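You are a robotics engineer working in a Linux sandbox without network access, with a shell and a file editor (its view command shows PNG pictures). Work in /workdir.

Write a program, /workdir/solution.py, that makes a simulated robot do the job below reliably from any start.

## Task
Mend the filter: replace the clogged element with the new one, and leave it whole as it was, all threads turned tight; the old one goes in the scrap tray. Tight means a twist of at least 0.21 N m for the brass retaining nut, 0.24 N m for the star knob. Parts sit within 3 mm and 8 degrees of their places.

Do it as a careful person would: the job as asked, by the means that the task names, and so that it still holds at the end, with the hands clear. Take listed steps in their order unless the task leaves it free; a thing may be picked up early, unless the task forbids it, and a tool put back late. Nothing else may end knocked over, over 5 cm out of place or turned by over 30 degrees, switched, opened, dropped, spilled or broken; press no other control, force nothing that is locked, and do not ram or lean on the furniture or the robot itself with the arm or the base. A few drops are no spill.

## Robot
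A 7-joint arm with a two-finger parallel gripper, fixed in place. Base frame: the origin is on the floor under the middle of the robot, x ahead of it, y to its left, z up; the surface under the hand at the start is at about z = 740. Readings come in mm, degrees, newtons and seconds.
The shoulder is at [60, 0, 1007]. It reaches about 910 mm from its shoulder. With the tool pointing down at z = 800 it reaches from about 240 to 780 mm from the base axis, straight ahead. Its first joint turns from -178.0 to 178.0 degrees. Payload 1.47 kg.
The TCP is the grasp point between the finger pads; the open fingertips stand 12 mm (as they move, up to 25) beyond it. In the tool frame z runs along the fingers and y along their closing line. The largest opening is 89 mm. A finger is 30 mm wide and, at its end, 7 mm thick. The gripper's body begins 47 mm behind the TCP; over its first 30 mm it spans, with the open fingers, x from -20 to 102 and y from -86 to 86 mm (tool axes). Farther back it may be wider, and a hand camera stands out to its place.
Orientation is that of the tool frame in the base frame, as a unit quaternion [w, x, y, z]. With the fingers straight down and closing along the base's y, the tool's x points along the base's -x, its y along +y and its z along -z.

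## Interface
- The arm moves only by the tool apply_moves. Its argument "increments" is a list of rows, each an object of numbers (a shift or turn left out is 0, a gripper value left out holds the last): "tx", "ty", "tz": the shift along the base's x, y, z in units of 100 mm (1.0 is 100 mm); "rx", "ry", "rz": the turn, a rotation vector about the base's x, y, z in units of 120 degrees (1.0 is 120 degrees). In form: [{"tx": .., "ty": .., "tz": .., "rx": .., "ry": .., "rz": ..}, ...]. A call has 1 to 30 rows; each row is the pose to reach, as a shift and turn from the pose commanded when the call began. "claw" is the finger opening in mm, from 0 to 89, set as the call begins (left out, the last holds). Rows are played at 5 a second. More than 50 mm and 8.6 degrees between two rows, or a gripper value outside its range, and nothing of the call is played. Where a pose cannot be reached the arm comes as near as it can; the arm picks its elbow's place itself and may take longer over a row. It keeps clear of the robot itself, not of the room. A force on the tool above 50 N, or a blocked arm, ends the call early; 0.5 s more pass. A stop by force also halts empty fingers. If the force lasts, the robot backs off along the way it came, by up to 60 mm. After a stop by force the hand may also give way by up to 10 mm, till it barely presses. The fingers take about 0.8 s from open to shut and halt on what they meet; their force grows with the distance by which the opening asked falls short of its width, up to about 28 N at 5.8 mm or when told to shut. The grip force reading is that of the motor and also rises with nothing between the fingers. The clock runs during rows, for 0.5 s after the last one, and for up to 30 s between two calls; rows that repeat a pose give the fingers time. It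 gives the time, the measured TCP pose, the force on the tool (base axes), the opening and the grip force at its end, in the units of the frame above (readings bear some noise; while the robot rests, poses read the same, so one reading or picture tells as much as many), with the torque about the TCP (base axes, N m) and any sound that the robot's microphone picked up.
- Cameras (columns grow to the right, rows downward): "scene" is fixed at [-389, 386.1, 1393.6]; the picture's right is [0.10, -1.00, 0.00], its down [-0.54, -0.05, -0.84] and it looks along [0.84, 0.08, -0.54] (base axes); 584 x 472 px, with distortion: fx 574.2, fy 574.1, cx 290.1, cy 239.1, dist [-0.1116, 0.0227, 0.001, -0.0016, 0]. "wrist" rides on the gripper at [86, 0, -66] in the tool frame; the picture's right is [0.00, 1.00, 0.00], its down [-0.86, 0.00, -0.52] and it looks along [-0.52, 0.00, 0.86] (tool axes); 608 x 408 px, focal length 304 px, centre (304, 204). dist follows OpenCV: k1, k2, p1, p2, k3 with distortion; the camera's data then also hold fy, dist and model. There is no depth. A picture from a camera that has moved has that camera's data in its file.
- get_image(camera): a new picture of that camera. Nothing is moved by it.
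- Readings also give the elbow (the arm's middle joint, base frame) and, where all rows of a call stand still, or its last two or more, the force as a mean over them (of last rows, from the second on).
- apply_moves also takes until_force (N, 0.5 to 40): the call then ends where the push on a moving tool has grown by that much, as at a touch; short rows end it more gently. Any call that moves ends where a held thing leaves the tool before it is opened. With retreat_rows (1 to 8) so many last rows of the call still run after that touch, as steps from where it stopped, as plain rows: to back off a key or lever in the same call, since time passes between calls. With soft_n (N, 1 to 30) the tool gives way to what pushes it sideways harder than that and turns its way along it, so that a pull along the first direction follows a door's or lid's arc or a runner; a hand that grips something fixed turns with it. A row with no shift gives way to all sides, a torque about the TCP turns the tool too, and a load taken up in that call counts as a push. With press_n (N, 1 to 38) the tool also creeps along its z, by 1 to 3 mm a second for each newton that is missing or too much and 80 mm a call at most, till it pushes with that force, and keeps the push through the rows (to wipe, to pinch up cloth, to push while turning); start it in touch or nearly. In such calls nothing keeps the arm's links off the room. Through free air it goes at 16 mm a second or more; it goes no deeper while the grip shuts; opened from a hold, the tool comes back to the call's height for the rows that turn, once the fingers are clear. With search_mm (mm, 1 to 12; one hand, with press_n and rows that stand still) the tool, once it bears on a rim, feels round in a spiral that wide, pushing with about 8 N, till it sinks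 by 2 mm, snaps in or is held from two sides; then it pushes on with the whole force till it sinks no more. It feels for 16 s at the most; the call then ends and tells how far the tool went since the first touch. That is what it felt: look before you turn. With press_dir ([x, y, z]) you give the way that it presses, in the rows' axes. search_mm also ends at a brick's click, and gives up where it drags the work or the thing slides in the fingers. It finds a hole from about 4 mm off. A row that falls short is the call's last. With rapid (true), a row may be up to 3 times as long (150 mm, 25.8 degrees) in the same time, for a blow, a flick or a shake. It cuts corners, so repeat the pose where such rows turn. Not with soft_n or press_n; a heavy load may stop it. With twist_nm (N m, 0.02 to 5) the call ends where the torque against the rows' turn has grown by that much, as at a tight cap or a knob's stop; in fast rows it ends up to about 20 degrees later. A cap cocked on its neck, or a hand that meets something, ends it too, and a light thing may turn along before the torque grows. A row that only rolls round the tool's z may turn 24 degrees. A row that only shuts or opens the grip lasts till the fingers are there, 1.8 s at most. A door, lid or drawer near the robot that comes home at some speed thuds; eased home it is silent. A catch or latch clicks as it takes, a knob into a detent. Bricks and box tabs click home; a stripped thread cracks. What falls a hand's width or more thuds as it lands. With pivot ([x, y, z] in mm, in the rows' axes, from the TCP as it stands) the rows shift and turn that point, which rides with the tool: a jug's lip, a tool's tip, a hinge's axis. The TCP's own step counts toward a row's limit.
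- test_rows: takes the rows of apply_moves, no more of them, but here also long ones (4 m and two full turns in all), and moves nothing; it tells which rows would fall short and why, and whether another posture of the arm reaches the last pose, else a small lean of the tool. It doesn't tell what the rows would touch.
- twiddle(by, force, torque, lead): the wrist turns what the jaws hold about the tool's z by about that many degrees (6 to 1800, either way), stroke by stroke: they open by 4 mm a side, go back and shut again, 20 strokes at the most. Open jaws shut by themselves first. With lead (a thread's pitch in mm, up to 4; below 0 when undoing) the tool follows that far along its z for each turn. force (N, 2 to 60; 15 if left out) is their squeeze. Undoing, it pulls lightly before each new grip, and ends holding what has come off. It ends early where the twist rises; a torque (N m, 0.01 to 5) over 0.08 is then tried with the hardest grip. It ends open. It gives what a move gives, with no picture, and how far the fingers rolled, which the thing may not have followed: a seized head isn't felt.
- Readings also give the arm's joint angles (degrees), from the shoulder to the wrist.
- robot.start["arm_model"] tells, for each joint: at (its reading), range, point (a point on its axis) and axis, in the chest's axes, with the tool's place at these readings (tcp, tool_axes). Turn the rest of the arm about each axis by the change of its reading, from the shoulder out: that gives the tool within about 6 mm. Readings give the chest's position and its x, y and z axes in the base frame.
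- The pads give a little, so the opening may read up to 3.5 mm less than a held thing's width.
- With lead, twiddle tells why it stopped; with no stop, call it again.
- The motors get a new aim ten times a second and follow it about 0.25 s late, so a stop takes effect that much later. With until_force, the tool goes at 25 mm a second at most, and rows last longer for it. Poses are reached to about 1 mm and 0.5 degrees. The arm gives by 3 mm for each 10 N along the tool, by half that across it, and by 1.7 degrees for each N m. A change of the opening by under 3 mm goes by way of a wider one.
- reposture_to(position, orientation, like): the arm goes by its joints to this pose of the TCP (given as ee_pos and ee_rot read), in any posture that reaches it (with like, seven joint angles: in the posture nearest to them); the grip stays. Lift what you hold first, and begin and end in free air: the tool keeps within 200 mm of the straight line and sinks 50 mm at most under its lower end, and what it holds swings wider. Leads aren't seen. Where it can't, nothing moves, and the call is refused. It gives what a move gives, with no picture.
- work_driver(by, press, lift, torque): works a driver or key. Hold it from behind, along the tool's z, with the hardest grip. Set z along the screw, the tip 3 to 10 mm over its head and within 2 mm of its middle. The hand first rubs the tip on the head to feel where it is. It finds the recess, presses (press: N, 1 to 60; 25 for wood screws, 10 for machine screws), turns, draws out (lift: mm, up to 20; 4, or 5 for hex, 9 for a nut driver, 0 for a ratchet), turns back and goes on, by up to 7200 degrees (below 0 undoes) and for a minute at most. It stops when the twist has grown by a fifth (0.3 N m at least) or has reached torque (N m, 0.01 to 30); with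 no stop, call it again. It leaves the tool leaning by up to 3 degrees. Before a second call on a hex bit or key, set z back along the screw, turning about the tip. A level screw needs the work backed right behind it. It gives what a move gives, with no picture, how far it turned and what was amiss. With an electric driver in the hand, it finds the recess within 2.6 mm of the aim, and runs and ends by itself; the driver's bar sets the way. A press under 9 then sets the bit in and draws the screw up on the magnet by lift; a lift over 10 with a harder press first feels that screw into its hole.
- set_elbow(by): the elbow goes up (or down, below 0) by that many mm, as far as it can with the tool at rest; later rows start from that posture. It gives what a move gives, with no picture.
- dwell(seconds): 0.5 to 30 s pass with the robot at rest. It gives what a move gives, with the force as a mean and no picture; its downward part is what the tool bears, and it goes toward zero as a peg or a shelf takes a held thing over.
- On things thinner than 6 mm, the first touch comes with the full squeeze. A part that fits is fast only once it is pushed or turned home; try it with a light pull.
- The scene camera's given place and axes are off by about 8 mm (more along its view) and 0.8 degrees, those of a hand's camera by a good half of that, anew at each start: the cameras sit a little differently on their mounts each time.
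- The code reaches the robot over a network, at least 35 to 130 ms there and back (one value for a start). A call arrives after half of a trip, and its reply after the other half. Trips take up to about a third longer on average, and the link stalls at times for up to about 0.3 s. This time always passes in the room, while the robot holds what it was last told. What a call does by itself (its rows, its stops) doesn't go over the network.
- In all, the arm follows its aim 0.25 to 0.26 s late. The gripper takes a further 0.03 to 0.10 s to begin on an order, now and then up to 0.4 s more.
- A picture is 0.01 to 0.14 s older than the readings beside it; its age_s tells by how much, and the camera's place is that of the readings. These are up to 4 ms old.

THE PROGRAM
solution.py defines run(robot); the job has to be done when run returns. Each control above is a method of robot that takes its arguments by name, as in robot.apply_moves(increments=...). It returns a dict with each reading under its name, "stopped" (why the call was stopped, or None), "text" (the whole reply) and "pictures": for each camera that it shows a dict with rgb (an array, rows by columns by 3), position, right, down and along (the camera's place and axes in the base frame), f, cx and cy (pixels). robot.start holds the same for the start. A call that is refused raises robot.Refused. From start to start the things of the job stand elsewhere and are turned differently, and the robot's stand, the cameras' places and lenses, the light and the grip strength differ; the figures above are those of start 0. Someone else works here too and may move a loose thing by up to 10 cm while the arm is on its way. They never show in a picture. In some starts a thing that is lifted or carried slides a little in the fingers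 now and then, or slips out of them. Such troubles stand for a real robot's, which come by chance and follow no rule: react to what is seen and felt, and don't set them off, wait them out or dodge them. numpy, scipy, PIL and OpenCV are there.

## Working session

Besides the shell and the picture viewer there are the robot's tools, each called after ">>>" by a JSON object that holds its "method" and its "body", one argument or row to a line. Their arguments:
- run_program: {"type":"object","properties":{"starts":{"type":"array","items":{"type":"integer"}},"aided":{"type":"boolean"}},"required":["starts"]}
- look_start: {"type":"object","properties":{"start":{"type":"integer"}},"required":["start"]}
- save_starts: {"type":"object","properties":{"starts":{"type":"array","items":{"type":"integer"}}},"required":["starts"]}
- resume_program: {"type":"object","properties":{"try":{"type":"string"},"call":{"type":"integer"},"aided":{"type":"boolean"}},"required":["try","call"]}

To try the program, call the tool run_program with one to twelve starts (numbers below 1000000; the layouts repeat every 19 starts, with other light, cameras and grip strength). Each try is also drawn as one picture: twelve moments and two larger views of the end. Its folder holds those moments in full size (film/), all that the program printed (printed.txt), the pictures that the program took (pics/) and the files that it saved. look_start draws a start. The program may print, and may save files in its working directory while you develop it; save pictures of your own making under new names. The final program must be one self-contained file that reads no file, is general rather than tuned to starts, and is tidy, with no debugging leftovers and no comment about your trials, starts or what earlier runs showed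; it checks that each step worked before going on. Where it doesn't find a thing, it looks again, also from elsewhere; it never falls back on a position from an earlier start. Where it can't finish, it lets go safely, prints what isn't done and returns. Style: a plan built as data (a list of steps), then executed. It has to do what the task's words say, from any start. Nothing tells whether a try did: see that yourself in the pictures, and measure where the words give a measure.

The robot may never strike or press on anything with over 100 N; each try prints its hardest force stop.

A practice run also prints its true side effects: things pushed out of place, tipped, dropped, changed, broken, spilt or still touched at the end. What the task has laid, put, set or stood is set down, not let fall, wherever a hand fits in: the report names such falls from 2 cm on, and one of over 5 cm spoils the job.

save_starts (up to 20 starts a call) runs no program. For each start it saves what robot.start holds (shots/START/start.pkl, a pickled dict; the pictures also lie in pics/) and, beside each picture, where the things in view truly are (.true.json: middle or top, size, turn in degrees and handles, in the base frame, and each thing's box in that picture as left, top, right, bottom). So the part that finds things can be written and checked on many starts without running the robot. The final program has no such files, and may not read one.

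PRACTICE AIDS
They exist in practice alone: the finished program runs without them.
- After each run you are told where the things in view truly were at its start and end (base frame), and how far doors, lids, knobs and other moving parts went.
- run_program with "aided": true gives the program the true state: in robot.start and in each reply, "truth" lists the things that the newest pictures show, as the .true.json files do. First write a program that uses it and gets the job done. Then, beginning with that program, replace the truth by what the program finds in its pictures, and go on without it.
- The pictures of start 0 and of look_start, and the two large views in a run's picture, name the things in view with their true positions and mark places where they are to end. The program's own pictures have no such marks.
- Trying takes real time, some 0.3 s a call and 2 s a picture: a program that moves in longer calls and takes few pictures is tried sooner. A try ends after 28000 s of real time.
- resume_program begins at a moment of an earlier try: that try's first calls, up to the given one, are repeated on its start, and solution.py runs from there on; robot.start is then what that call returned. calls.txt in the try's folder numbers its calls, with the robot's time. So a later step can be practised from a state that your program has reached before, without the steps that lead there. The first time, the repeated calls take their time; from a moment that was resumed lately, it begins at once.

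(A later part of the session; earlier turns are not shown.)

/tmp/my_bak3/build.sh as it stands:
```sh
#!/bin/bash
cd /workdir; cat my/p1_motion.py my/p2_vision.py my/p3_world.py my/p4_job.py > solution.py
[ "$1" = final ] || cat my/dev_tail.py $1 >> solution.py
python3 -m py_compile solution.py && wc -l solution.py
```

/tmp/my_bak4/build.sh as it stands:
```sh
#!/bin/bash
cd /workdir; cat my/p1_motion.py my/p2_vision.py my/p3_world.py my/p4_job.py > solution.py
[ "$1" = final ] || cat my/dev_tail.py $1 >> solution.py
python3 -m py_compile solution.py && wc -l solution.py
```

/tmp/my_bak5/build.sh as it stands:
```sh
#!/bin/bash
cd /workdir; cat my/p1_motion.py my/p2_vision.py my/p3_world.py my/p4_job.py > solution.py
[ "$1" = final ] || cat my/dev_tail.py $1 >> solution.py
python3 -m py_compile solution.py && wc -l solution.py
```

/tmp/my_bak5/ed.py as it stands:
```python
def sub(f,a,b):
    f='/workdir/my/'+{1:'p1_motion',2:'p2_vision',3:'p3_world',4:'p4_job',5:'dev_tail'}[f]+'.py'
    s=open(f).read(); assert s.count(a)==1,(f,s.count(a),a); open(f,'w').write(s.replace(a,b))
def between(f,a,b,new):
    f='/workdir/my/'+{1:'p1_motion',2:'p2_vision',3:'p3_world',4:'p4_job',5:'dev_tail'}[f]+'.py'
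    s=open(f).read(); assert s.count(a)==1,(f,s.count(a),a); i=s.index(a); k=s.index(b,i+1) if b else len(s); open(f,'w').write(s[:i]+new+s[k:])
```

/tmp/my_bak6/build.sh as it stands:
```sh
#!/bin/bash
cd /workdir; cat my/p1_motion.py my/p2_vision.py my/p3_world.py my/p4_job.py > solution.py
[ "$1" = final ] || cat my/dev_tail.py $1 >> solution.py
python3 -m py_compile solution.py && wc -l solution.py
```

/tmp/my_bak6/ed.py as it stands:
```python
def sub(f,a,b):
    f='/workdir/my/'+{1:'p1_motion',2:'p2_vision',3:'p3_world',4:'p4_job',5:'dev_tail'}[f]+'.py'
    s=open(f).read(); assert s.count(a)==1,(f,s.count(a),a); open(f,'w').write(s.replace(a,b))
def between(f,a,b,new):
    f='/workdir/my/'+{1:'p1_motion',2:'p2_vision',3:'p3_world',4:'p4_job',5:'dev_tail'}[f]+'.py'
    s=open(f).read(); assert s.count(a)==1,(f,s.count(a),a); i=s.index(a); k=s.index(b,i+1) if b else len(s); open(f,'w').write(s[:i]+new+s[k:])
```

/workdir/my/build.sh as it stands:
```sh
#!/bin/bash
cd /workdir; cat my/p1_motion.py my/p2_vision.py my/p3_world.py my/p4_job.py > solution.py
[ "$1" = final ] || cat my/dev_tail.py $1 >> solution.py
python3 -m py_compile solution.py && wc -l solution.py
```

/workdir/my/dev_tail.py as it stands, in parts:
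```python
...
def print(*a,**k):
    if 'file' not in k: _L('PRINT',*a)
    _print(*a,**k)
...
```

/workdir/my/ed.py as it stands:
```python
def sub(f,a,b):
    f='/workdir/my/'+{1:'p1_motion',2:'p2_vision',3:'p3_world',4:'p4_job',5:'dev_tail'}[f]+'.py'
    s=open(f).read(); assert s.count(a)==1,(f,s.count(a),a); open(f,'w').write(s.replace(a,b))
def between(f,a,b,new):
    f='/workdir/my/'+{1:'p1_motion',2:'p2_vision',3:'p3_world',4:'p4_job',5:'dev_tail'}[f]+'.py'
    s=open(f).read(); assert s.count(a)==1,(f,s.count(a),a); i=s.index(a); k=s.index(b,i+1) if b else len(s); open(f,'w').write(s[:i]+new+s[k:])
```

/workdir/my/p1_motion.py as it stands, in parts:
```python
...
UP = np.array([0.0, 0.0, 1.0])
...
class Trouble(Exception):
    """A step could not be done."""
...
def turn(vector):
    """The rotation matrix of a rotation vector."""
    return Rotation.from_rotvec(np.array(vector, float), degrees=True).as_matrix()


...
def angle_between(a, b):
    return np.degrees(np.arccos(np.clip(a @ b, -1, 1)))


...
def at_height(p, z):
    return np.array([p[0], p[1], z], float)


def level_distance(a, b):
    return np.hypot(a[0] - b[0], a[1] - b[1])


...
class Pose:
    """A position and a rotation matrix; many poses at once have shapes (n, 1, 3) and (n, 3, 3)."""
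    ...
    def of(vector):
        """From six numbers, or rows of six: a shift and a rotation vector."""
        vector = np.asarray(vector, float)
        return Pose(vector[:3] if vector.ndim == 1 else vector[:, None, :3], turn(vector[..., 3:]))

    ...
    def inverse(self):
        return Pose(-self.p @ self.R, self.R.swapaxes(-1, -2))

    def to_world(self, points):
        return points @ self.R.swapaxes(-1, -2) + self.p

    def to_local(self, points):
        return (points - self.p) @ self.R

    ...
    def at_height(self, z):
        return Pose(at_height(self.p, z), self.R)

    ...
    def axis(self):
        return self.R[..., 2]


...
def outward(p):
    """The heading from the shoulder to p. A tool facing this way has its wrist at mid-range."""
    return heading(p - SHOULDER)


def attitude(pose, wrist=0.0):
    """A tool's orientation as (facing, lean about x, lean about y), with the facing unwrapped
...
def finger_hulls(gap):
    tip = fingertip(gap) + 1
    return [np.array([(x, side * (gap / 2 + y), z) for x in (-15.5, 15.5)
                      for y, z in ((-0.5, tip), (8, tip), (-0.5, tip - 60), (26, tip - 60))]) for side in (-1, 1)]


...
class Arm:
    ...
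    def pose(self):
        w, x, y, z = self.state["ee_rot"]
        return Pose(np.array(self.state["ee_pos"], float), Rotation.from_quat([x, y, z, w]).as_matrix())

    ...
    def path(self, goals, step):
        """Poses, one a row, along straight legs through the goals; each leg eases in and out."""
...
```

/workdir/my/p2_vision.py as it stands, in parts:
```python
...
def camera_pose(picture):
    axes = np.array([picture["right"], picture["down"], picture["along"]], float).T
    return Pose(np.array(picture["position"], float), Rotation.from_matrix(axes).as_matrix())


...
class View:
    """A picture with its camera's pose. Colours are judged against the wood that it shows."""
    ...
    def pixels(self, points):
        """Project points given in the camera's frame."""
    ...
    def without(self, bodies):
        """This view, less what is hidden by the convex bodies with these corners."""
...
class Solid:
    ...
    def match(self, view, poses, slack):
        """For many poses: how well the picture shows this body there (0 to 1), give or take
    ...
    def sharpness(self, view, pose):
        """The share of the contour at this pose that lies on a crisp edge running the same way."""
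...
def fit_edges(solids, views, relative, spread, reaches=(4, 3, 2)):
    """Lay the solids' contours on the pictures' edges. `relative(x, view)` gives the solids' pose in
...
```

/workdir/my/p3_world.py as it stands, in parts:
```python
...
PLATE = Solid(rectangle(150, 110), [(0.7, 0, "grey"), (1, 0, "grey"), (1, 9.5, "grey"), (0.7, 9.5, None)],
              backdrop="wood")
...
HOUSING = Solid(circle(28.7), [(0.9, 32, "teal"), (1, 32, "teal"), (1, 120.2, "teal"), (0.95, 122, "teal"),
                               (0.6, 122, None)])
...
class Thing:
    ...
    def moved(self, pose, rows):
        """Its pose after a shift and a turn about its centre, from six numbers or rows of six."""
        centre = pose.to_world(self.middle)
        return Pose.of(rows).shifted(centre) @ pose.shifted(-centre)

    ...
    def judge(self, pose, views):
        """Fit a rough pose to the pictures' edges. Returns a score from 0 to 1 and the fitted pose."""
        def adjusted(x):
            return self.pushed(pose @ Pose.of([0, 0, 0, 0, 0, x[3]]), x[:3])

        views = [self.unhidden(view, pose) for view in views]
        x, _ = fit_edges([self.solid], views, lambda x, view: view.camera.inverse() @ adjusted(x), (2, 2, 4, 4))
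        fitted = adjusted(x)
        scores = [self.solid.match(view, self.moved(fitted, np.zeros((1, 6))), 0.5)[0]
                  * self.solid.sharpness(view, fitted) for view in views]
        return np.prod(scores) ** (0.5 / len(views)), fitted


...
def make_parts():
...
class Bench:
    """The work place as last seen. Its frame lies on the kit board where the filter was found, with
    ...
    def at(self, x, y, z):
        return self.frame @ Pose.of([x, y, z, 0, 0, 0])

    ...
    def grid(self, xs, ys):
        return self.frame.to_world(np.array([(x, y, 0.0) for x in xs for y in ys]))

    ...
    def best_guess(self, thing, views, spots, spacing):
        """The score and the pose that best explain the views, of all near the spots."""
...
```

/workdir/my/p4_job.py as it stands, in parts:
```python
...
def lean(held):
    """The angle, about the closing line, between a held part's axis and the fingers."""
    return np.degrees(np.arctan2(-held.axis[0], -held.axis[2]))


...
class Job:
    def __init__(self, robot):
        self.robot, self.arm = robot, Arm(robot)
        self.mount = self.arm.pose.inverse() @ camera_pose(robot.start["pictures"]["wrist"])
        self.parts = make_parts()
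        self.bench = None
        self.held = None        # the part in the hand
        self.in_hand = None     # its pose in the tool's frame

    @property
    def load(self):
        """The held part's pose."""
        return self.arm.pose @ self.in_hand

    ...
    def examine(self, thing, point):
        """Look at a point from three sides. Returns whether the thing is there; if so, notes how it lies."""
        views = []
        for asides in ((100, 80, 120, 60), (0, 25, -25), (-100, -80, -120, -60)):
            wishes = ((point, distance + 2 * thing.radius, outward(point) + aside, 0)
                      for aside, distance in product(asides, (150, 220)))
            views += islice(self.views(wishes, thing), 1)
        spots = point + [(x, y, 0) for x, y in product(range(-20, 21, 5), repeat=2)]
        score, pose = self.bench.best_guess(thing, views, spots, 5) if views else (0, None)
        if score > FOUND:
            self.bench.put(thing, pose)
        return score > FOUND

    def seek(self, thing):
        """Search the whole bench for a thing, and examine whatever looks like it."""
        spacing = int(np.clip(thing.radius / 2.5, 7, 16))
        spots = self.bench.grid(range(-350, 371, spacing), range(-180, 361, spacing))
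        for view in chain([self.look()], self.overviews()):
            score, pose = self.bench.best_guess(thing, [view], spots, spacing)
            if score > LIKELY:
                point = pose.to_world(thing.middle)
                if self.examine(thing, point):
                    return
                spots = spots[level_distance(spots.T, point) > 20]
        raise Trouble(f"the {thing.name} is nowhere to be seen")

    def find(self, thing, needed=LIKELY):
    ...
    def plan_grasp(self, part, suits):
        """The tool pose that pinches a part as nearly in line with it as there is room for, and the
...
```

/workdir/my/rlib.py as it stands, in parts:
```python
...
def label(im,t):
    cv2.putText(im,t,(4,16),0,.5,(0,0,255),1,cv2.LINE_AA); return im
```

View /workdir/runs/027_start1008/film.png

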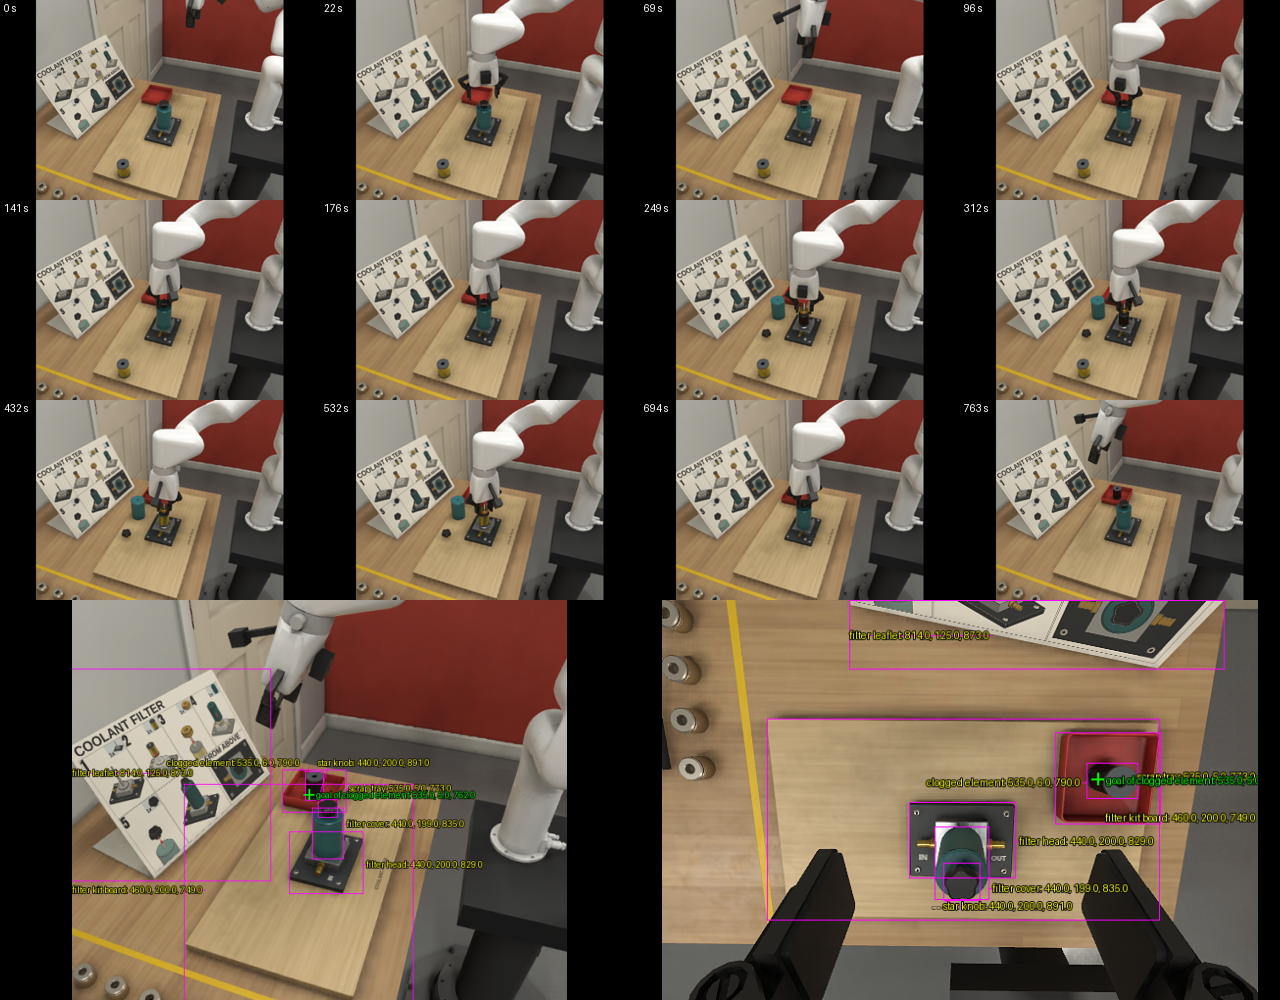

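```bash
cd /workdir; my/build.sh final; awk 'length>120{print FILENAME": "FNR": "length}' solution.py; grep -c "pickle\|truth" solution.py; md5sum solution.py; cp solution.py /tmp/final_v2.py; rm -rf /tmp/my_bak7; cp -r my /tmp/my_bak7
```

```text
1644 solution.py
0
6ce3a1823987f5f815d55a1fd7c304f0  solution.py
```

>>> {"method": "run_program", "body": {
  "starts": [2002,2003,2004,2005,2006,2007,2008,2009,2010,2011,2012,2013]
}}

```text
start 2002: the program ran to its end; ended at 777 s after 467 calls; force stops 0; side effects: none; picture: runs/028_start2002/film.png
truly, at the start (base frame, mm): element middle [245.0, 780.0, 786.0], turned -178.0 degrees; filter cover middle [276.0, 559.0, 835.0], turned -45.0 degrees; star knob middle [276.0, 559.0, 891.0], turned -45.0 degrees; scrap tray top [481.0, 488.0, 762.0], turned -45.0 degrees; filter head middle [276.0, 559.0, 829.0], turned -45.0 degrees; filter kit board middle [290.0, 573.0, 749.0], turned -45.0 degrees
truly, at the end (base frame, mm): filter cover middle [276.0, 558.0, 835.0], turned -45.0 degrees; star knob middle [276.0, 559.0, 891.0], turned 105.0 degrees; clogged element middle [481.0, 487.0, 790.0], turned -131.0 degrees; scrap tray top [481.0, 488.0, 762.0], turned -45.0 degrees; filter head middle [276.0, 559.0, 829.0], turned -45.0 degrees; filter kit board middle [290.0, 573.0, 749.0], turned -45.0 degrees; filter leaflet middle [517.0, 805.0, 873.0], turned -42.0 degrees; scrap tray middle [481.0, 488.0, 773.0], turned -45.0 degrees
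The retaining nut is turned tight, to 0.54 N m.
The star knob is turned tight, to 0.42 N m.
The filter has its new element and both threads are tight.

start 2003: the program ran to its end; ended at 799 s after 447 calls; force stops 0; side effects: none; picture: runs/028_start2003/film.png
truly, at the start (base frame, mm): element middle [148.0, 589.0, 786.0], turned 123.0 degrees; filter cover middle [240.0, 523.0, 835.0], turned -45.0 degrees; star knob middle [240.0, 523.0, 891.0], turned -45.0 degrees; scrap tray top [445.0, 453.0, 762.0], turned -45.0 degrees; scrap tray middle [445.0, 453.0, 773.0], turned -45.0 degrees; filter head middle [240.0, 523.0, 829.0], turned -45.0 degrees; filter kit board middle [255.0, 537.0, 749.0], turned -45.0 degrees
truly, at the end (base frame, mm): filter cover middle [241.0, 523.0, 835.0], turned -47.0 degrees; star knob middle [240.0, 523.0, 891.0], turned 107.0 degrees; clogged element middle [446.0, 453.0, 790.0], turned -139.0 degrees; scrap tray top [445.0, 452.0, 762.0], turned -45.0 degrees; filter head middle [240.0, 523.0, 829.0], turned -45.0 degrees; filter kit board middle [255.0, 537.0, 749.0], turned -45.0 degrees; filter leaflet middle [391.0, 835.0, 873.0], turned -57.0 degrees; scrap tray middle [445.0, 452.0, 773.0], turned -45.0 degrees
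The retaining nut is turned tight, to 0.54 N m.
The star knob is turned tight, to 0.40 N m.
The filter has its new element and both threads are tight.

start 2004: the program ran to its end; ended at 671 s after 303 calls; force stops 0; side effects: none; picture: runs/028_start2004/film.png
truly, at the start (base frame, mm): element middle [253.0, 735.0, 786.0], turned -61.0 degrees; filter cover middle [276.0, 488.0, 835.0], turned -45.0 degrees; star knob middle [276.0, 488.0, 891.0], turned -45.0 degrees; scrap tray top [481.0, 417.0, 762.0], turned -45.0 degrees; scrap tray middle [481.0, 417.0, 773.0], turned -45.0 degrees
truly, at the end (base frame, mm): element middle [253.0, 735.0, 786.0], turned -61.0 degrees; filter cover middle [402.0, 545.0, 803.0], turned -122.0 degrees; brass retaining nut middle [400.0, 429.0, 774.0], turned 45.0 degrees; star knob middle [183.0, 607.0, 769.0], turned 79.0 degrees; clogged element middle [275.0, 488.0, 824.0], turned -45.0 degrees; scrap tray top [483.0, 416.0, 762.0], turned -43.0 degrees; filter head middle [275.0, 488.0, 829.0], turned -45.0 degrees; filter leaflet middle [608.0, 704.0, 873.0], turned -43.0 degrees; filter kit board middle [290.0, 502.0, 749.0], turned -45.0 degrees; scrap tray middle [483.0, 416.0, 773.0], turned -43.0 degrees
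unscrew the retaining nut: the retaining nut slipped out of the fingers
unscrew the retaining nut: the retaining nut is nowhere to be seen
unscrew the retaining nut: the retaining nut is nowhere to be seen
unscrew the retaining nut: the retaining nut is nowhere to be seen
unscrew the retaining nut: the retaining nut is nowhere to be seen
unscrew the retaining nut: the retaining nut is nowhere to be seen
Not done: unscrew the retaining nut; put the clogged element in the scrap tray; put the new element on; put the retaining nut on; turn the retaining nut tight; put the cover on; put the star knob on; turn the star knob tight; check the result with the hand clear

start 2005: the program ran to its end; ended at 844 s after 485 calls; force stops 0; side effects: none; picture: runs/028_start2005/film.png
truly, at the start (base frame, mm): element middle [217.0, 804.0, 759.0], turned 131.0 degrees; filter cover middle [170.0, 523.0, 835.0], turned -45.0 degrees; star knob middle [170.0, 523.0, 891.0], turned -45.0 degrees; scrap tray top [375.0, 453.0, 762.0], turned -45.0 degrees; filter head middle [170.0, 523.0, 829.0], turned -45.0 degrees; filter kit board middle [184.0, 537.0, 749.0], turned -45.0 degrees
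truly, at the end (base frame, mm): filter cover middle [170.0, 523.0, 835.0], turned -45.0 degrees; star knob middle [169.0, 523.0, 891.0], turned 100.0 degrees; clogged element middle [375.0, 453.0, 790.0], turned -125.0 degrees; scrap tray top [375.0, 453.0, 762.0], turned -45.0 degrees; filter head middle [169.0, 523.0, 829.0], turned -45.0 degrees; filter kit board middle [184.0, 537.0, 749.0], turned -45.0 degrees; scrap tray middle [375.0, 453.0, 773.0], turned -45.0 degrees; filter leaflet middle [439.0, 795.0, 873.0], turned -60.0 degrees
The retaining nut is turned tight, to 0.42 N m.
The star knob is turned tight, to 0.54 N m.
The filter has its new element and both threads are tight.

start 2006: the program ran to its end; ended at 784 s after 446 calls; force stops 0; side effects: none; picture: runs/028_start2006/film.png
truly, at the start (base frame, mm): element middle [95.0, 621.0, 786.0], turned -155.0 degrees; filter cover middle [205.0, 488.0, 835.0], turned -45.0 degrees; star knob middle [205.0, 488.0, 891.0], turned -45.0 degrees; scrap tray top [410.0, 417.0, 762.0], turned -45.0 degrees; scrap tray middle [410.0, 417.0, 773.0], turned -45.0 degrees
truly, at the end (base frame, mm): filter cover middle [206.0, 488.0, 835.0], turned -45.0 degrees; star knob middle [205.0, 488.0, 891.0], turned 100.0 degrees; clogged element middle [410.0, 416.0, 790.0], turned -130.0 degrees; scrap tray top [410.0, 417.0, 762.0], turned -45.0 degrees; filter head middle [205.0, 488.0, 829.0], turned -45.0 degrees; filter kit board middle [219.0, 502.0, 749.0], turned -45.0 degrees; scrap tray middle [410.0, 417.0, 773.0], turned -45.0 degrees; filter leaflet middle [499.0, 686.0, 873.0], turned -42.0 degrees
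The retaining nut is turned tight, to 0.41 N m.
The star knob is turned tight, to 0.54 N m.
The filter has its new element and both threads are tight.

start 2007: the program ran to its end; ended at 839 s after 479 calls; force stops 0; side effects: none; picture: runs/028_start2007/film.png
truly, at the start (base frame, mm): element middle [484.0, 251.0, 786.0], turned -141.0 degrees; filter cover middle [440.0, 50.0, 835.0], turned -90.0 degrees; star knob middle [440.0, 50.0, 891.0], turned -90.0 degrees; scrap tray top [535.0, -145.0, 762.0], turned -90.0 degrees; filter head middle [440.0, 50.0, 829.0], turned -90.0 degrees; filter kit board middle [460.0, 50.0, 749.0], turned -90.0 degrees
truly, at the end (base frame, mm): filter cover middle [440.0, 51.0, 835.0], turned -90.0 degrees; star knob middle [440.0, 50.0, 891.0], turned 58.0 degrees; clogged element middle [536.0, -145.0, 790.0], turned 163.0 degrees; scrap tray top [535.0, -145.0, 762.0], turned -90.0 degrees; filter head middle [440.0, 50.0, 829.0], turned -90.0 degrees; filter kit board middle [460.0, 50.0, 749.0], turned -90.0 degrees; filter leaflet middle [785.0, -14.0, 873.0], turned -80.0 degrees; scrap tray middle [535.0, -145.0, 773.0], turned -90.0 degrees
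unscrew the retaining nut: the retaining nut slipped out of the fingers
The retaining nut is turned tight, to 0.43 N m.
The star knob is turned tight, to 0.41 N m.
The filter has its new element and both threads are tight.

start 2008: the program ran to its end; ended at 760 s after 449 calls; force stops 0; side effects: none; picture: runs/028_start2008/film.png
truly, at the start (base frame, mm): element middle [142.0, 558.0, 786.0], turned -71.0 degrees; filter cover middle [240.0, 453.0, 835.0], turned -45.0 degrees; star knob middle [240.0, 453.0, 891.0], turned -45.0 degrees; scrap tray top [445.0, 382.0, 762.0], turned -45.0 degrees; filter head middle [240.0, 453.0, 829.0], turned -45.0 degrees; scrap tray middle [445.0, 382.0, 773.0], turned -45.0 degrees; filter kit board middle [255.0, 467.0, 749.0], turned -45.0 degrees
truly, at the end (base frame, mm): filter cover middle [241.0, 453.0, 835.0], turned -46.0 degrees; star knob middle [240.0, 452.0, 891.0], turned 104.0 degrees; clogged element middle [446.0, 381.0, 790.0], turned -136.0 degrees; scrap tray top [446.0, 382.0, 762.0], turned -45.0 degrees; filter head middle [240.0, 452.0, 829.0], turned -45.0 degrees; filter kit board middle [255.0, 467.0, 749.0], turned -45.0 degrees; scrap tray middle [446.0, 382.0, 773.0], turned -45.0 degrees; filter leaflet middle [586.0, 642.0, 873.0], turned -44.0 degrees
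The retaining nut is turned tight, to 0.47 N m.
The star knob is turned tight, to 0.44 N m.
The filter has its new element and both threads are tight.

start 2009: the program ran to its end; ended at 805 s after 469 calls; force stops 0; side effects: none; picture: runs/028_start2009/film.png
truly, at the start (base frame, mm): element middle [243.0, 724.0, 786.0], turned -123.0 degrees; filter cover middle [205.0, 559.0, 835.0], turned -45.0 degrees; star knob middle [205.0, 559.0, 891.0], turned -45.0 degrees; scrap tray top [410.0, 488.0, 762.0], turned -45.0 degrees; filter head middle [205.0, 559.0, 829.0], turned -45.0 degrees; scrap tray middle [410.0, 488.0, 773.0], turned -45.0 degrees
truly, at the end (base frame, mm): filter cover middle [205.0, 559.0, 835.0], turned -45.0 degrees; star knob middle [205.0, 558.0, 891.0], turned 92.0 degrees; clogged element middle [411.0, 487.0, 790.0], turned -131.0 degrees; scrap tray top [410.0, 488.0, 762.0], turned -45.0 degrees; filter head middle [205.0, 558.0, 829.0], turned -45.0 degrees; filter kit board middle [219.0, 573.0, 749.0], turned -45.0 degrees; filter leaflet middle [435.0, 784.0, 873.0], turned -47.0 degrees; scrap tray middle [410.0, 488.0, 773.0], turned -45.0 degrees
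The retaining nut is turned tight, to 0.45 N m.
The star knob is turned tight, to 0.57 N m.
The filter has its new element and both threads are tight.

start 2010: the program ran to its end; ended at 793 s after 447 calls; force stops 0; side effects: none; picture: runs/028_start2010/film.png
truly, at the start (base frame, mm): element middle [490.0, 386.0, 786.0], turned 99.0 degrees; filter cover middle [440.0, 250.0, 835.0], turned -90.0 degrees; star knob middle [440.0, 250.0, 891.0], turned -90.0 degrees; scrap tray top [535.0, 55.0, 762.0], turned -90.0 degrees; filter head middle [440.0, 250.0, 829.0], turned -90.0 degrees
truly, at the end (base frame, mm): filter cover middle [440.0, 250.0, 835.0], turned -90.0 degrees; star knob middle [440.0, 250.0, 891.0], turned 59.0 degrees; clogged element middle [536.0, 54.0, 790.0], turned -174.0 degrees; scrap tray top [535.0, 55.0, 762.0], turned -90.0 degrees; filter head middle [440.0, 250.0, 829.0], turned -90.0 degrees; filter kit board middle [460.0, 250.0, 749.0], turned -90.0 degrees; scrap tray middle [535.0, 55.0, 773.0], turned -90.0 degrees; filter leaflet middle [819.0, 155.0, 873.0], turned -109.0 degrees
The retaining nut is turned tight, to 0.42 N m.
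The star knob is turned tight, to 0.46 N m.
The filter has its new element and both threads are tight.

start 2011: the program ran to its end; ended at 779 s after 451 calls; force stops 0; side effects: none; picture: runs/028_start2011/film.png
truly, at the start (base frame, mm): element middle [589.0, 228.0, 786.0], turned 95.0 degrees; filter cover middle [440.0, 150.0, 835.0], turned -90.0 degrees; star knob middle [440.0, 150.0, 891.0], turned -90.0 degrees; scrap tray top [535.0, -45.0, 762.0], turned -90.0 degrees; filter head middle [440.0, 150.0, 829.0], turned -90.0 degrees; scrap tray middle [535.0, -45.0, 773.0], turned -90.0 degrees; filter kit board middle [460.0, 150.0, 749.0], turned -90.0 degrees
truly, at the end (base frame, mm): filter cover middle [441.0, 149.0, 835.0], turned -91.0 degrees; star knob middle [441.0, 150.0, 891.0], turned 59.0 degrees; clogged element middle [536.0, -47.0, 790.0], turned 175.0 degrees; scrap tray top [535.0, -45.0, 762.0], turned -90.0 degrees; filter head middle [441.0, 150.0, 829.0], turned -90.0 degrees; filter kit board middle [460.0, 150.0, 749.0], turned -90.0 degrees; filter leaflet middle [798.0, 111.0, 873.0], turned -77.0 degrees; scrap tray middle [535.0, -45.0, 773.0], turned -90.0 degrees
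The retaining nut is turned tight, to 0.48 N m.
The star knob is turned tight, to 0.45 N m.
The filter has its new element and both threads are tight.

start 2012: the program ran to its end; ended at 798 s after 444 calls; force stops 0; side effects: none; picture: runs/028_start2012/film.png
truly, at the start (base frame, mm): element middle [452.0, 219.0, 786.0], turned -34.0 degrees; filter cover middle [440.0, 100.0, 835.0], turned -90.0 degrees; star knob middle [440.0, 100.0, 891.0], turned -90.0 degrees; scrap tray top [535.0, -95.0, 762.0], turned -90.0 degrees; scrap tray middle [535.0, -95.0, 773.0], turned -90.0 degrees; filter head middle [440.0, 100.0, 829.0], turned -90.0 degrees; filter kit board middle [460.0, 100.0, 749.0], turned -90.0 degrees
truly, at the end (base frame, mm): filter cover middle [440.0, 99.0, 835.0], turned -90.0 degrees; star knob middle [440.0, 99.0, 891.0], turned 59.0 degrees; clogged element middle [535.0, -96.0, 790.0], turned 169.0 degrees; scrap tray top [535.0, -95.0, 762.0], turned -90.0 degrees; filter head middle [440.0, 99.0, 829.0], turned -90.0 degrees; filter kit board middle [460.0, 100.0, 749.0], turned -90.0 degrees; scrap tray middle [535.0, -95.0, 773.0], turned -90.0 degrees; filter leaflet middle [806.0, 71.0, 873.0], turned -104.0 degrees
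The retaining nut is turned tight, to 0.41 N m.
The star knob is turned tight, to 0.47 N m.
The filter has its new element and both threads are tight.

start 2013: the program ran to its end; ended at 813 s after 463 calls; force stops 0; side effects: none; picture: runs/028_start2013/film.png
truly, at the start (base frame, mm): element middle [329.0, 671.0, 786.0], turned -132.0 degrees; filter cover middle [311.0, 523.0, 835.0], turned -45.0 degrees; star knob middle [311.0, 523.0, 891.0], turned -45.0 degrees; scrap tray top [516.0, 453.0, 762.0], turned -45.0 degrees; filter head middle [311.0, 523.0, 829.0], turned -45.0 degrees
truly, at the end (base frame, mm): filter cover middle [312.0, 523.0, 835.0], turned -49.0 degrees; star knob middle [312.0, 523.0, 891.0], turned 104.0 degrees; clogged element middle [517.0, 452.0, 790.0], turned -135.0 degrees; scrap tray top [516.0, 453.0, 762.0], turned -45.0 degrees; filter head middle [312.0, 523.0, 829.0], turned -45.0 degrees; filter kit board middle [325.0, 537.0, 749.0], turned -45.0 degrees; filter leaflet middle [613.0, 684.0, 873.0], turned -41.0 degrees; scrap tray middle [516.0, 453.0, 773.0], turned -45.0 degrees
The retaining nut is turned tight, to 0.46 N m.
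The star knob is turned tight, to 0.47 N m.
The filter has its new element and both threads are tight.
```

View /workdir/runs/028_start2004/film.png

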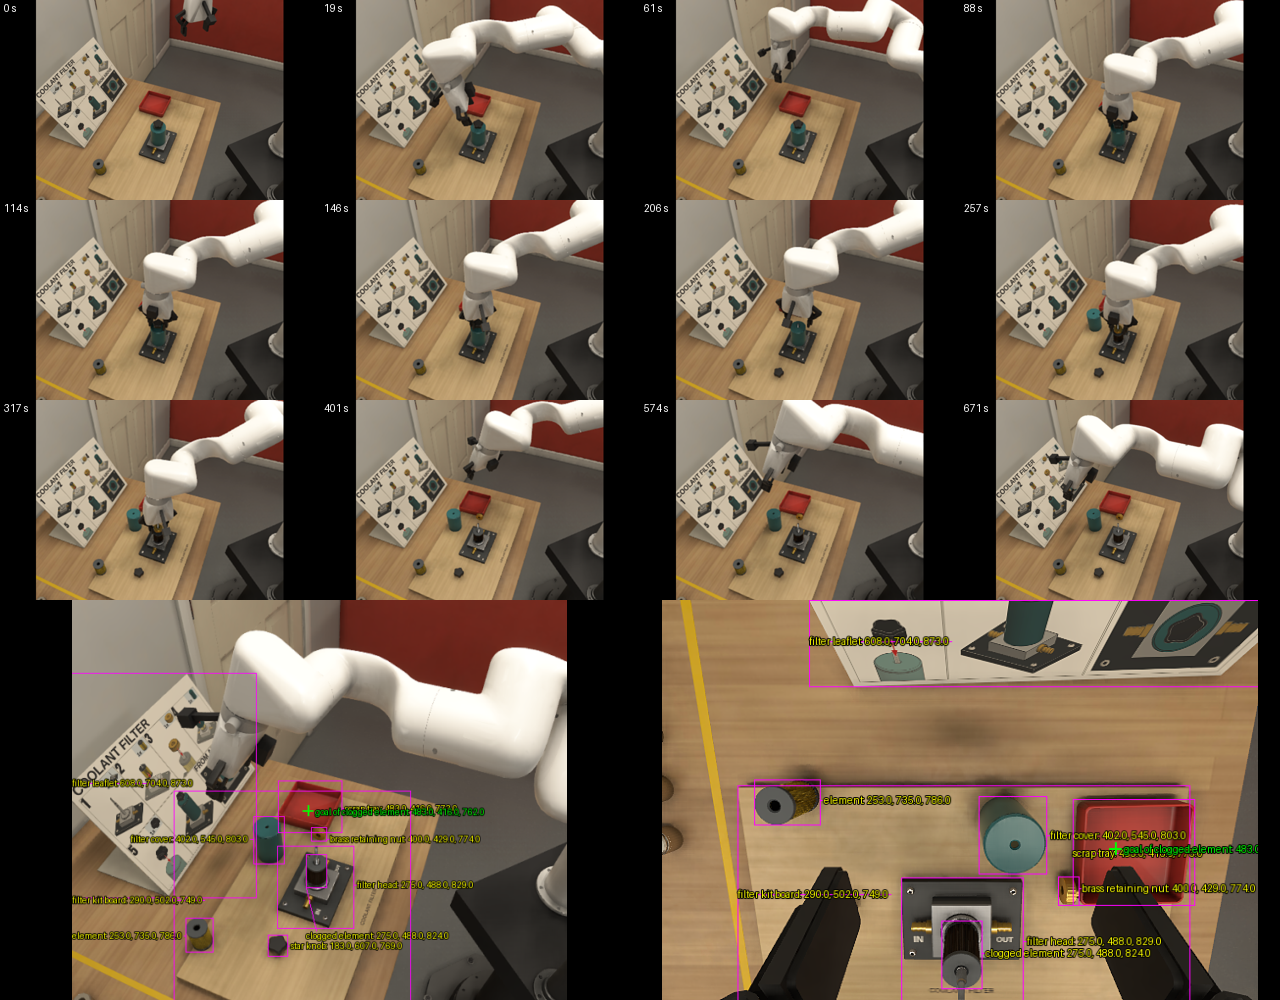

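```bash
cd /workdir; sed -n 170,235p runs/028_start2004/calls.txt | tr '\n' ';'; echo; ls runs/028_start2004/pics | grep png | tr '\n' ' '; cat runs/028_start2004/pics/$(ls runs/028_start2004/pics | grep wrist.json | sed -n 30p)
```

```text
170 321.4 s apply_moves;171 322.6 s apply_moves;172 325.3 s apply_moves;173 326.6 s apply_moves;174 327.6 s apply_moves;175 330.3 s apply_moves;176 331.5 s apply_moves;177 332.8 s apply_moves;178 335.4 s apply_moves;179 336.7 s apply_moves;180 337.9 s apply_moves;181 339.6 s apply_moves;182 342.3 s apply_moves;183 343.5 s apply_moves;184 344.8 s apply_moves;185 347.7 s apply_moves;186 349.0 s apply_moves;187 351.6 s apply_moves;188 356.1 s apply_moves;189 357.3 s apply_moves;190 358.8 s apply_moves;191 360.8 s apply_moves;192 360.9 s get_image;193 363.6 s apply_moves;194 367.5 s apply_moves;195 367.7 s get_image;196 372.0 s apply_moves;197 372.2 s get_image;198 376.6 s apply_moves;199 376.7 s get_image;200 390.5 s apply_moves;201 390.6 s get_image;202 395.4 s apply_moves;203 395.6 s get_image;204 400.6 s apply_moves;205 400.7 s get_image;206 405.0 s apply_moves;207 405.1 s get_image;208 412.3 s apply_moves;209 412.4 s get_image;210 416.9 s apply_moves;211 417.0 s get_image;212 419.8 s apply_moves;213 420.7 s apply_moves;214 422.6 s apply_moves;215 422.7 s get_image;216 428.9 s apply_moves;217 429.0 s get_image;218 433.3 s apply_moves;219 433.5 s get_image;220 437.8 s apply_moves;221 437.9 s get_image;222 451.6 s apply_moves;223 451.7 s get_image;224 456.3 s apply_moves;225 456.4 s get_image;226 461.7 s apply_moves;227 461.9 s get_image;228 466.0 s apply_moves;229 466.2 s get_image;230 473.3 s apply_moves;231 473.5 s get_image;232 478.8 s apply_moves;233 478.9 s get_image;234 481.9 s apply_moves;235 482.7 s apply_moves;
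000_scene.png 000_wrist.png 002_scene.png 006_wrist.png 008_wrist.png 011_wrist.png 014_wrist.png 016_wrist.png 019_wrist.png 021_wrist.png 022_wrist.png 026_wrist.png 028_wrist.png 031_wrist.png 032_wrist.png 035_wrist.png 037_wrist.png 040_wrist.png 042_wrist.png 049_wrist.png 053_wrist.png 126_wrist.png 132_wrist.png 136_wrist.png 139_wrist.png 144_wrist.png 150_wrist.png 153_wrist.png 156_wrist.png 229_wrist.png 232_wrist.png 234_wrist.png 237_wrist.png 239_wrist.png 241_wrist.png 244_wrist.png 246_wrist.png 248_wrist.png 250_wrist.png 255_wrist.png 257_wrist.png 259_wrist.png 261_wrist.png 264_wrist.png 266_wrist.png 268_wrist.png 270_wrist.png 272_wrist.png 275_wrist.png 279_wrist.png 281_wrist.png 283_wrist.png 285_wrist.png 288_wrist.png 290_wrist.png 292_wrist.png 294_wrist.png 296_wrist.png 298_wrist.png 303_wrist.png 305_wrist.png 307_wrist.png 309_wrist.png 312_wrist.png 314_wrist.png 316_wrist.png 318_wrist.png 320_wrist.png 322_wrist.png 327_wrist.png 329_wrist.png 331_wrist.png 333_wrist.png 335_wrist.png 338_wrist.png 340_wrist.png 342_wrist.png 344_wrist.png 346_wrist.png {"position": [460.5, 501.5, 930.4], "right": [0.7891, -0.6142, 0.0009], "down": [-0.5256, -0.6744, 0.5186], "along": [-0.318, -0.4097, -0.855], "f": 304.0, "cx": 304.0, "cy": 204.0, "age_s": 0.032}
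```

```bash
cd /workdir; cat my/tlib.py | sed -n 1,60p; cat > my/ulib.py <<'E'
# rebuild a Job from the pictures of an unaided run
exec(open('my/rlib.py').read())
import os
def load_run(run):
    P={}
    for f in sorted(glob.glob(f'runs/{run}/pics/*_wrist.png')):
        d=json.load(open(f[:-3]+'json')); d['rgb']=cv2.imread(f)[...,::-1].copy(); P[int(os.path.basename(f)[:3])]=d
    return P
M0=Pose(np.array([86,0,-66.]),Rotation.from_matrix(np.array([[0,1,0],[-.8572,0,-.515],[-.515,0,.8572]]).T).as_matrix())
def mkview(d,mount,gap=89):
    T=camera_pose(d)@M0.inverse(); v=View(d,T@mount,T); return v.without([T.to_world(q) for q in finger_hulls(gap)])
def rebuild(P,centre,yaw):
    ks=sorted(P); views=[mkview(P[k],M0) for k in ks[2:7]]; frame=Pose(at_height(centre,758),turn(UP*yaw))
    rel=lambda x,v:(v.tool@M0@Pose.of(x[4:])).inverse()@frame@Pose.of([*x[:3],0,0,x[3]])
    x,s=fit_edges([PLATE,HOUSING],views,rel,(5,5,3,2,5,5,5,.6,.6,.6),reaches=(20,14,8,4,3,2)); print('calib',x.round(1),s)
    parts=make_parts(); return Bench(frame@Pose.of([*x[:3],0,0,x[3]]),list(parts.values())),parts,M0@Pose.of(x[4:])
E
cat > my/t29.py <<'E'
exec(open('my/ulib.py').read())
P=load_run('028_start2004'); b,parts,mount=rebuild(P,[276,488],-45)
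up=lambda x,y,z=758,yaw=0:Pose(np.array([x,y,z],float),turn(UP*yaw))
parts['new'].pose=up(253,735); parts['cover'].pose=up(402,545); parts['knob'].pose=up(183,607); parts['old'].pose=b.at(0,0,38); b.tray.pose=up(481,417,758,-45)
nut=parts['nut']; true=np.array([400,429,774.]); ims=[]
spots=b.grid(range(-350,371,7),range(-180,361,7))
for k in [k for k in P if 229<=k<=250]:
    v=mkview(P[k],mount,89 if k>229 else 50)
    s,p=b.best_guess(nut,[v],spots,7); near=spots[level_distance(spots.T,true)<15]; s2,p2=b.best_guess(nut,[v],near,7)
    f=lambda p:p and ((p.to_world(nut.middle)-true).round(),round(angle_between(p.axis,UP)))
    print(k,round(s,2),f(p),'| near',round(s2,2),f(p2),flush=True)
    u=v.pixels(v.camera.to_local(true[None]))[0]
    if 0<u[0]<608 and 0<u[1]<408:
        c=lambda im:cv2.resize(cv2.getRectSubPix(im,(60,60),tuple(map(float,u))),(240,240),interpolation=cv2.INTER_CUBIC)
        ims.append(np.vstack([label(c(P[k]['rgb'][...,::-1].copy()),str(k)),c(np.dstack([(255*v.colours['yellow']*v.clear).astype(np.uint8)]*3))]))
cv2.imwrite('my/v.png',np.hstack(ims))
E
python3 my/t29.py
```

```text
import pickle,glob,sys,time,json
for f in ('p1_motion','p2_vision'): exec(open(f'/workdir/my/{f}.py').read())
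np.set_printoptions(precision=2,suppress=True,linewidth=170)
def draw(im,view,solid,pose,sc,col=(0,255,0)):
    which,px,n,l=solid.contour(view,view.camera.inverse()@pose)
    for p,m in zip(px,n):
        t=m[::-1]*[1,-1]*1.0
        cv2.line(im,tuple((((p-t)+.5)*sc*16-8).astype(int)),tuple((((p+t)+.5)*sc*16-8).astype(int)),col,1,cv2.LINE_AA,4)
    return px
def crop(rgb,view,items,size=400,gamma=.7):
    px=np.concatenate([s.contour(view,view.camera.inverse()@p)[1] for s,p in items]); px=np.clip(px,0,[607,407]); c=(px.min(0)+px.max(0))/2; w=(px.max(0)-px.min(0)).max()/2+14
    sc=size/2/w
    im=cv2.resize((255*(rgb[:,:,::-1]/255.)**gamma).astype(np.uint8),None,fx=sc,fy=sc,interpolation=cv2.INTER_CUBIC)
    for (s,p),col in zip(items,[(0,255,0),(0,0,255),(255,0,255),(255,255,0)]*3): draw(im,view,s,p,sc,col)
    return cv2.getRectSubPix(im,(size,size),tuple(map(float,(c*sc).round()+.5)))
def sheet(L,cols,name='my/v.png'):
    L=list(L)
    while len(L)%cols: L.append(np.zeros_like(L[0]))
    cv2.imwrite(name,np.vstack([np.hstack(L[i:i+cols]) for i in range(0,len(L),cols)]))
calib [-0.9 -0.3 -1.5  0.6 -5.8 -2.8  1.4 -0.5 -0.1 -0.1] 0.7966802157777788
229 0.69 (array([ 0.,  1., -2.]), 90) | near 0.69 (array([ 0.,  1., -2.]), 90)
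232 0.88 (array([ 1.,  0., -2.]), 90) | near 0.88 (array([ 1.,  0., -2.]), 90)
234 0.73 (array([ 0.,  1., -2.]), 90) | near 0.73 (array([ 0.,  1., -2.]), 90)
237 0.32 (array([-3.,  3., -9.]), 0) | near 0.32 (array([-3.,  3., -9.]), 0)
239 0.51 (array([-0.,  0., -2.]), 90) | near 0.51 (array([-0.,  0., -2.]), 90)
241 0.19 (array([-175.,  459.,  -27.]), 0) | near 0 None
244 0.24 (array([-4., -0., -9.]), 180) | near 0.24 (array([-4., -0., -9.]), 180)
246 0.12 (array([-268.,  365.,  -27.]), 0) | near 0 None
248 0.68 (array([ 1.,  1., -2.]), 90) | near 0.68 (array([ 1.,  1., -2.]), 90)
250 0.55 (array([ 0.,  1., -2.]), 90) | near 0.55 (array([ 0.,  1., -2.]), 90)
```

View /workdir/my/v.png

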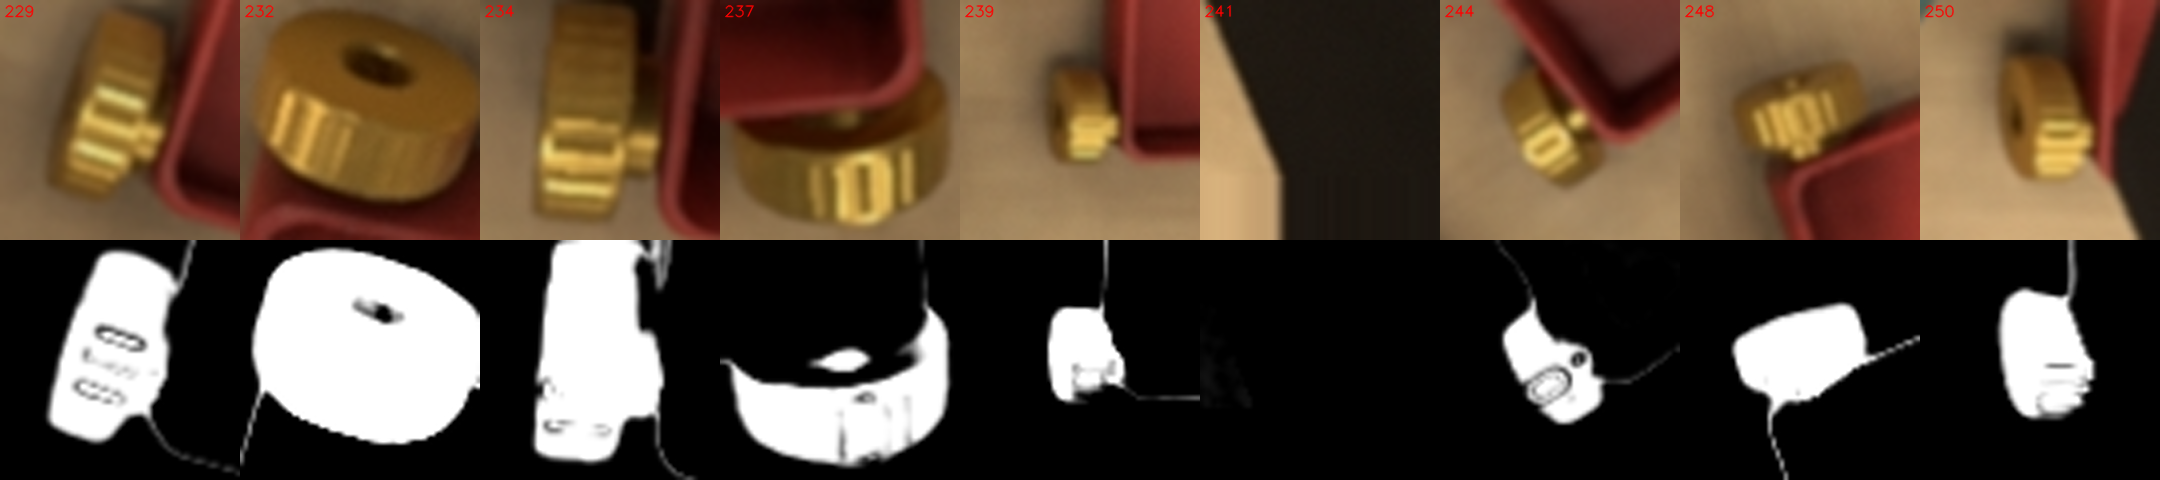

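```bash
cd /workdir; python3 - <<'E'
exec(open('my/ed.py').read())
sub(3,'''        """Fit a rough pose to the pictures' edges. Returns a score from 0 to 1 and the fitted pose."""
''','''        """Fit a rough pose to the pictures' edges. Returns a score from 0 to 1 and the fitted pose.
        Of three pictures one may be poor, as when something hides part of the thing."""
''')
sub(3,'''        scores = [self.solid.match(view, self.moved(fitted, np.zeros((1, 6))), 0.5)[0]
                  * self.solid.sharpness(view, fitted) for view in views]
''','''        scores = sorted(self.solid.match(view, self.moved(fitted, np.zeros((1, 6))), 0.5)[0]
                        * self.solid.sharpness(view, fitted) for view in views)
        if len(scores) > 2:
            scores[0] = max(scores[0], scores[1] / 4)
''')
E
cat > my/t30.py <<'E'
exec(open('my/ulib.py').read())
P=load_run('028_start2004'); b,parts,mount=rebuild(P,[276,488],-45)
up=lambda x,y,z=758,yaw=0:Pose(np.array([x,y,z],float),turn(UP*yaw))
parts['new'].pose=up(253,735,b.frame.p[2]); parts['cover'].pose=up(402,545,b.frame.p[2]); parts['knob'].pose=up(183,607,b.frame.p[2]); parts['old'].pose=b.at(0,0,38); b.tray.pose=up(481,417,b.frame.p[2],-45)
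nut=parts['nut']; true=np.array([400,429,774.])
for ks in ((232,234,237),(257,259,261),(281,283,285)):
    s,p=b.best_guess(nut,[mkview(P[k],mount) for k in ks],true+[(x,y,0) for x,y in product(range(-20,21,5),repeat=2)],5)
    print(round(s,2),(p.to_world(nut.middle)-true).round(1),p.axis.round(2))
nut.pose=p; j=Job.__new__(Job); j.bench=b; j.parts=parts; j.held=None; j.arm=None
g,o=j.plan_grasp(nut,lambda t:True); print(g and (g.p,attitude(g),lean(g.inverse()@p),o))
E
python3 my/t30.py; python3 my/t26.py '01[3-9]_*' > /tmp/t26.out 2>&1 &
sleep 500; tail -3 /tmp/t26.out; grep FALSE /tmp/t26.out | sort -k7 -n -r | head -20
```

```text
calib [-0.9 -0.3 -1.5  0.6 -5.8 -2.8  1.4 -0.5 -0.1 -0.1] 0.7966802157777788
0.61 [ 0.3  0.3 -1.5] [-0.72  0.7   0.  ]
0.62 [ 0.   0.3 -1.5] [-0.71  0.7  -0.  ]
0.61 [ 0.   0.4 -1.5] [-0.72  0.69  0.  ]
(array([390.14, 438.9 , 785.95]), array([136.01,  -6.94,  -7.19]), np.float64(-80.0), 39)
019_start13 47 knob was 0.77 now 0.77 e0.9 tilt 0/0
019_start13 61 nut was 0.87 now 0.87 e0.8 tilt 0/0
019_start13 75 knob was 0.59 now 0.59 e2.2 tilt 40/46
019_start13 43 knob was 0.34 now 0.37 FALSE
017_start9 57 knob was 0.33 now 0.35 FALSE
017_start5 282 knob was 0.19 now 0.34 FALSE
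017_start9 61 knob was 0.25 now 0.33 FALSE
017_start9 65 knob was 0.28 now 0.31 FALSE
017_start9 49 knob was 0.29 now 0.3 FALSE
017_start9 53 knob was 0.22 now 0.25 FALSE
017_start1 44 knob was 0.13 now 0.24 FALSE
017_start1 149 knob was 0.11 now 0.17 FALSE
```

```bash
cd /workdir; wait; tail -2 /tmp/t26.out; grep -v FALSE /tmp/t26.out | awk '$7<0.55' | head; python3 - <<'E'
exec(open('my/ed.py').read())
sub(4,'''        self.in_hand = None     # its pose in the tool's frame
''','''        self.in_hand = None     # its pose in the tool's frame
        self.steep = False      # whether close looks are taken steeply; changes when a search has failed
''')
sub(4,'''outward(point) + aside, 0)
''','''outward(point) + aside, 20 if self.steep else 0)
''')
sub(4,'''        raise Trouble(f"the {thing.name} is nowhere to be seen")
''','''        self.steep = not self.steep
        raise Trouble(f"the {thing.name} is nowhere to be seen")
''')
E
cat my/x_drop.py; cat my/st.sh
```

```text
019_start5 11 new was 0.72 now 0.72 e0.4 tilt 0/0
019_start5 16 tray was 0.55 now 0.8 e0.6 tilt 0/0
017_start5 278 knob was 0.49 now 0.52 e1.2 tilt 178/180

# ---- practice only: drop parts on purpose
_R=np.random.default_rng(); _D=dict(drop=False)
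def _tr(j,p): j.robot.get_image(camera='wrist'); t=_S['truth'].get(_N[_key(j,p)]); return t and (t['centre'],t['tilt'])
_wrap(Job,'release',lambda j,r,q:_L('RELEASE',_D['pre'],_tr(j,_D['p'])),lambda j,q:_D.update(p=j.held,pre=_tr(j,j.held)))
def _stress(j,name):
    p=j.parts[name]
    j.bring_over_rod(p)
    t=_S['truth'].get(_N[name]); _L('OVER ROD',name,t and t['tilt'])
    if not _D['drop']:
        j.set_down(j.bench.free_spots(p)); return
    _D['drop']=False
    spots=j.bench.free_spots(p); spot=spots[_R.integers(min(6,len(spots)))]; a=j.arm.aim
    s=_R.uniform(.3,.9); g=tool_pose(a.p+s*at_height(spot-a.p,0)-UP*0,outward(spot)); j.travel(g)
    j.arm.move(g.shifted(unit(at_height(spot-a.p,0))*_R.uniform(5,40)),step=25,claw=float(p.width+12)); j.arm.grip(0); _L('DROPPED',name)
    j.move(settle=1)
def run(robot):
    np.set_printoptions(legacy='1.25',suppress=True)
    j=Job(_Rob(robot)); res=[]
    for st in PLAN[:6]: 
        if not carry_out(j,st): return
    lost=set()
    for name in _ORDER:
        if name in lost: continue
        _L('==== STEP stress',name); _D['drop']=True; t0=j.arm.state['t']; ok=_co(j,Step('stress '+name,_stress,(name,)),4); res.append((name,ok,round(j.arm.state['t']-t0)))
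        if not ok: lost.add(name); j.give_up(); break
    _pk.dump(_S.get('trace'),open('trace.pkl','wb')); print(res)
_ORDER=['knob','nut','knob','cover','new','knob','nut']
#!/bin/bash
# st.sh run n [lines]: the n-th stress step, compact
awk -v n=$2 '/STEP/{ if($0~/stress/)k++ } k==n' /workdir/runs/$1/log.txt | grep -v "recognise filter True" | sed "s/array//; s/  */ /g; s/stopped in row \([0-9]*\): the force on the tool changed.*/TOUCH r\1/; s/joints allow.*//; s/CALL apply_moves//; s/recognise/rec/; s/'until_force'/uf/; s/(filter.*//; s/was ((\(.*\)) now/\1 ->/; s/ t[0-9]*\]/]/" | cut -c1-${4:-200} | head -${3:-40}
```

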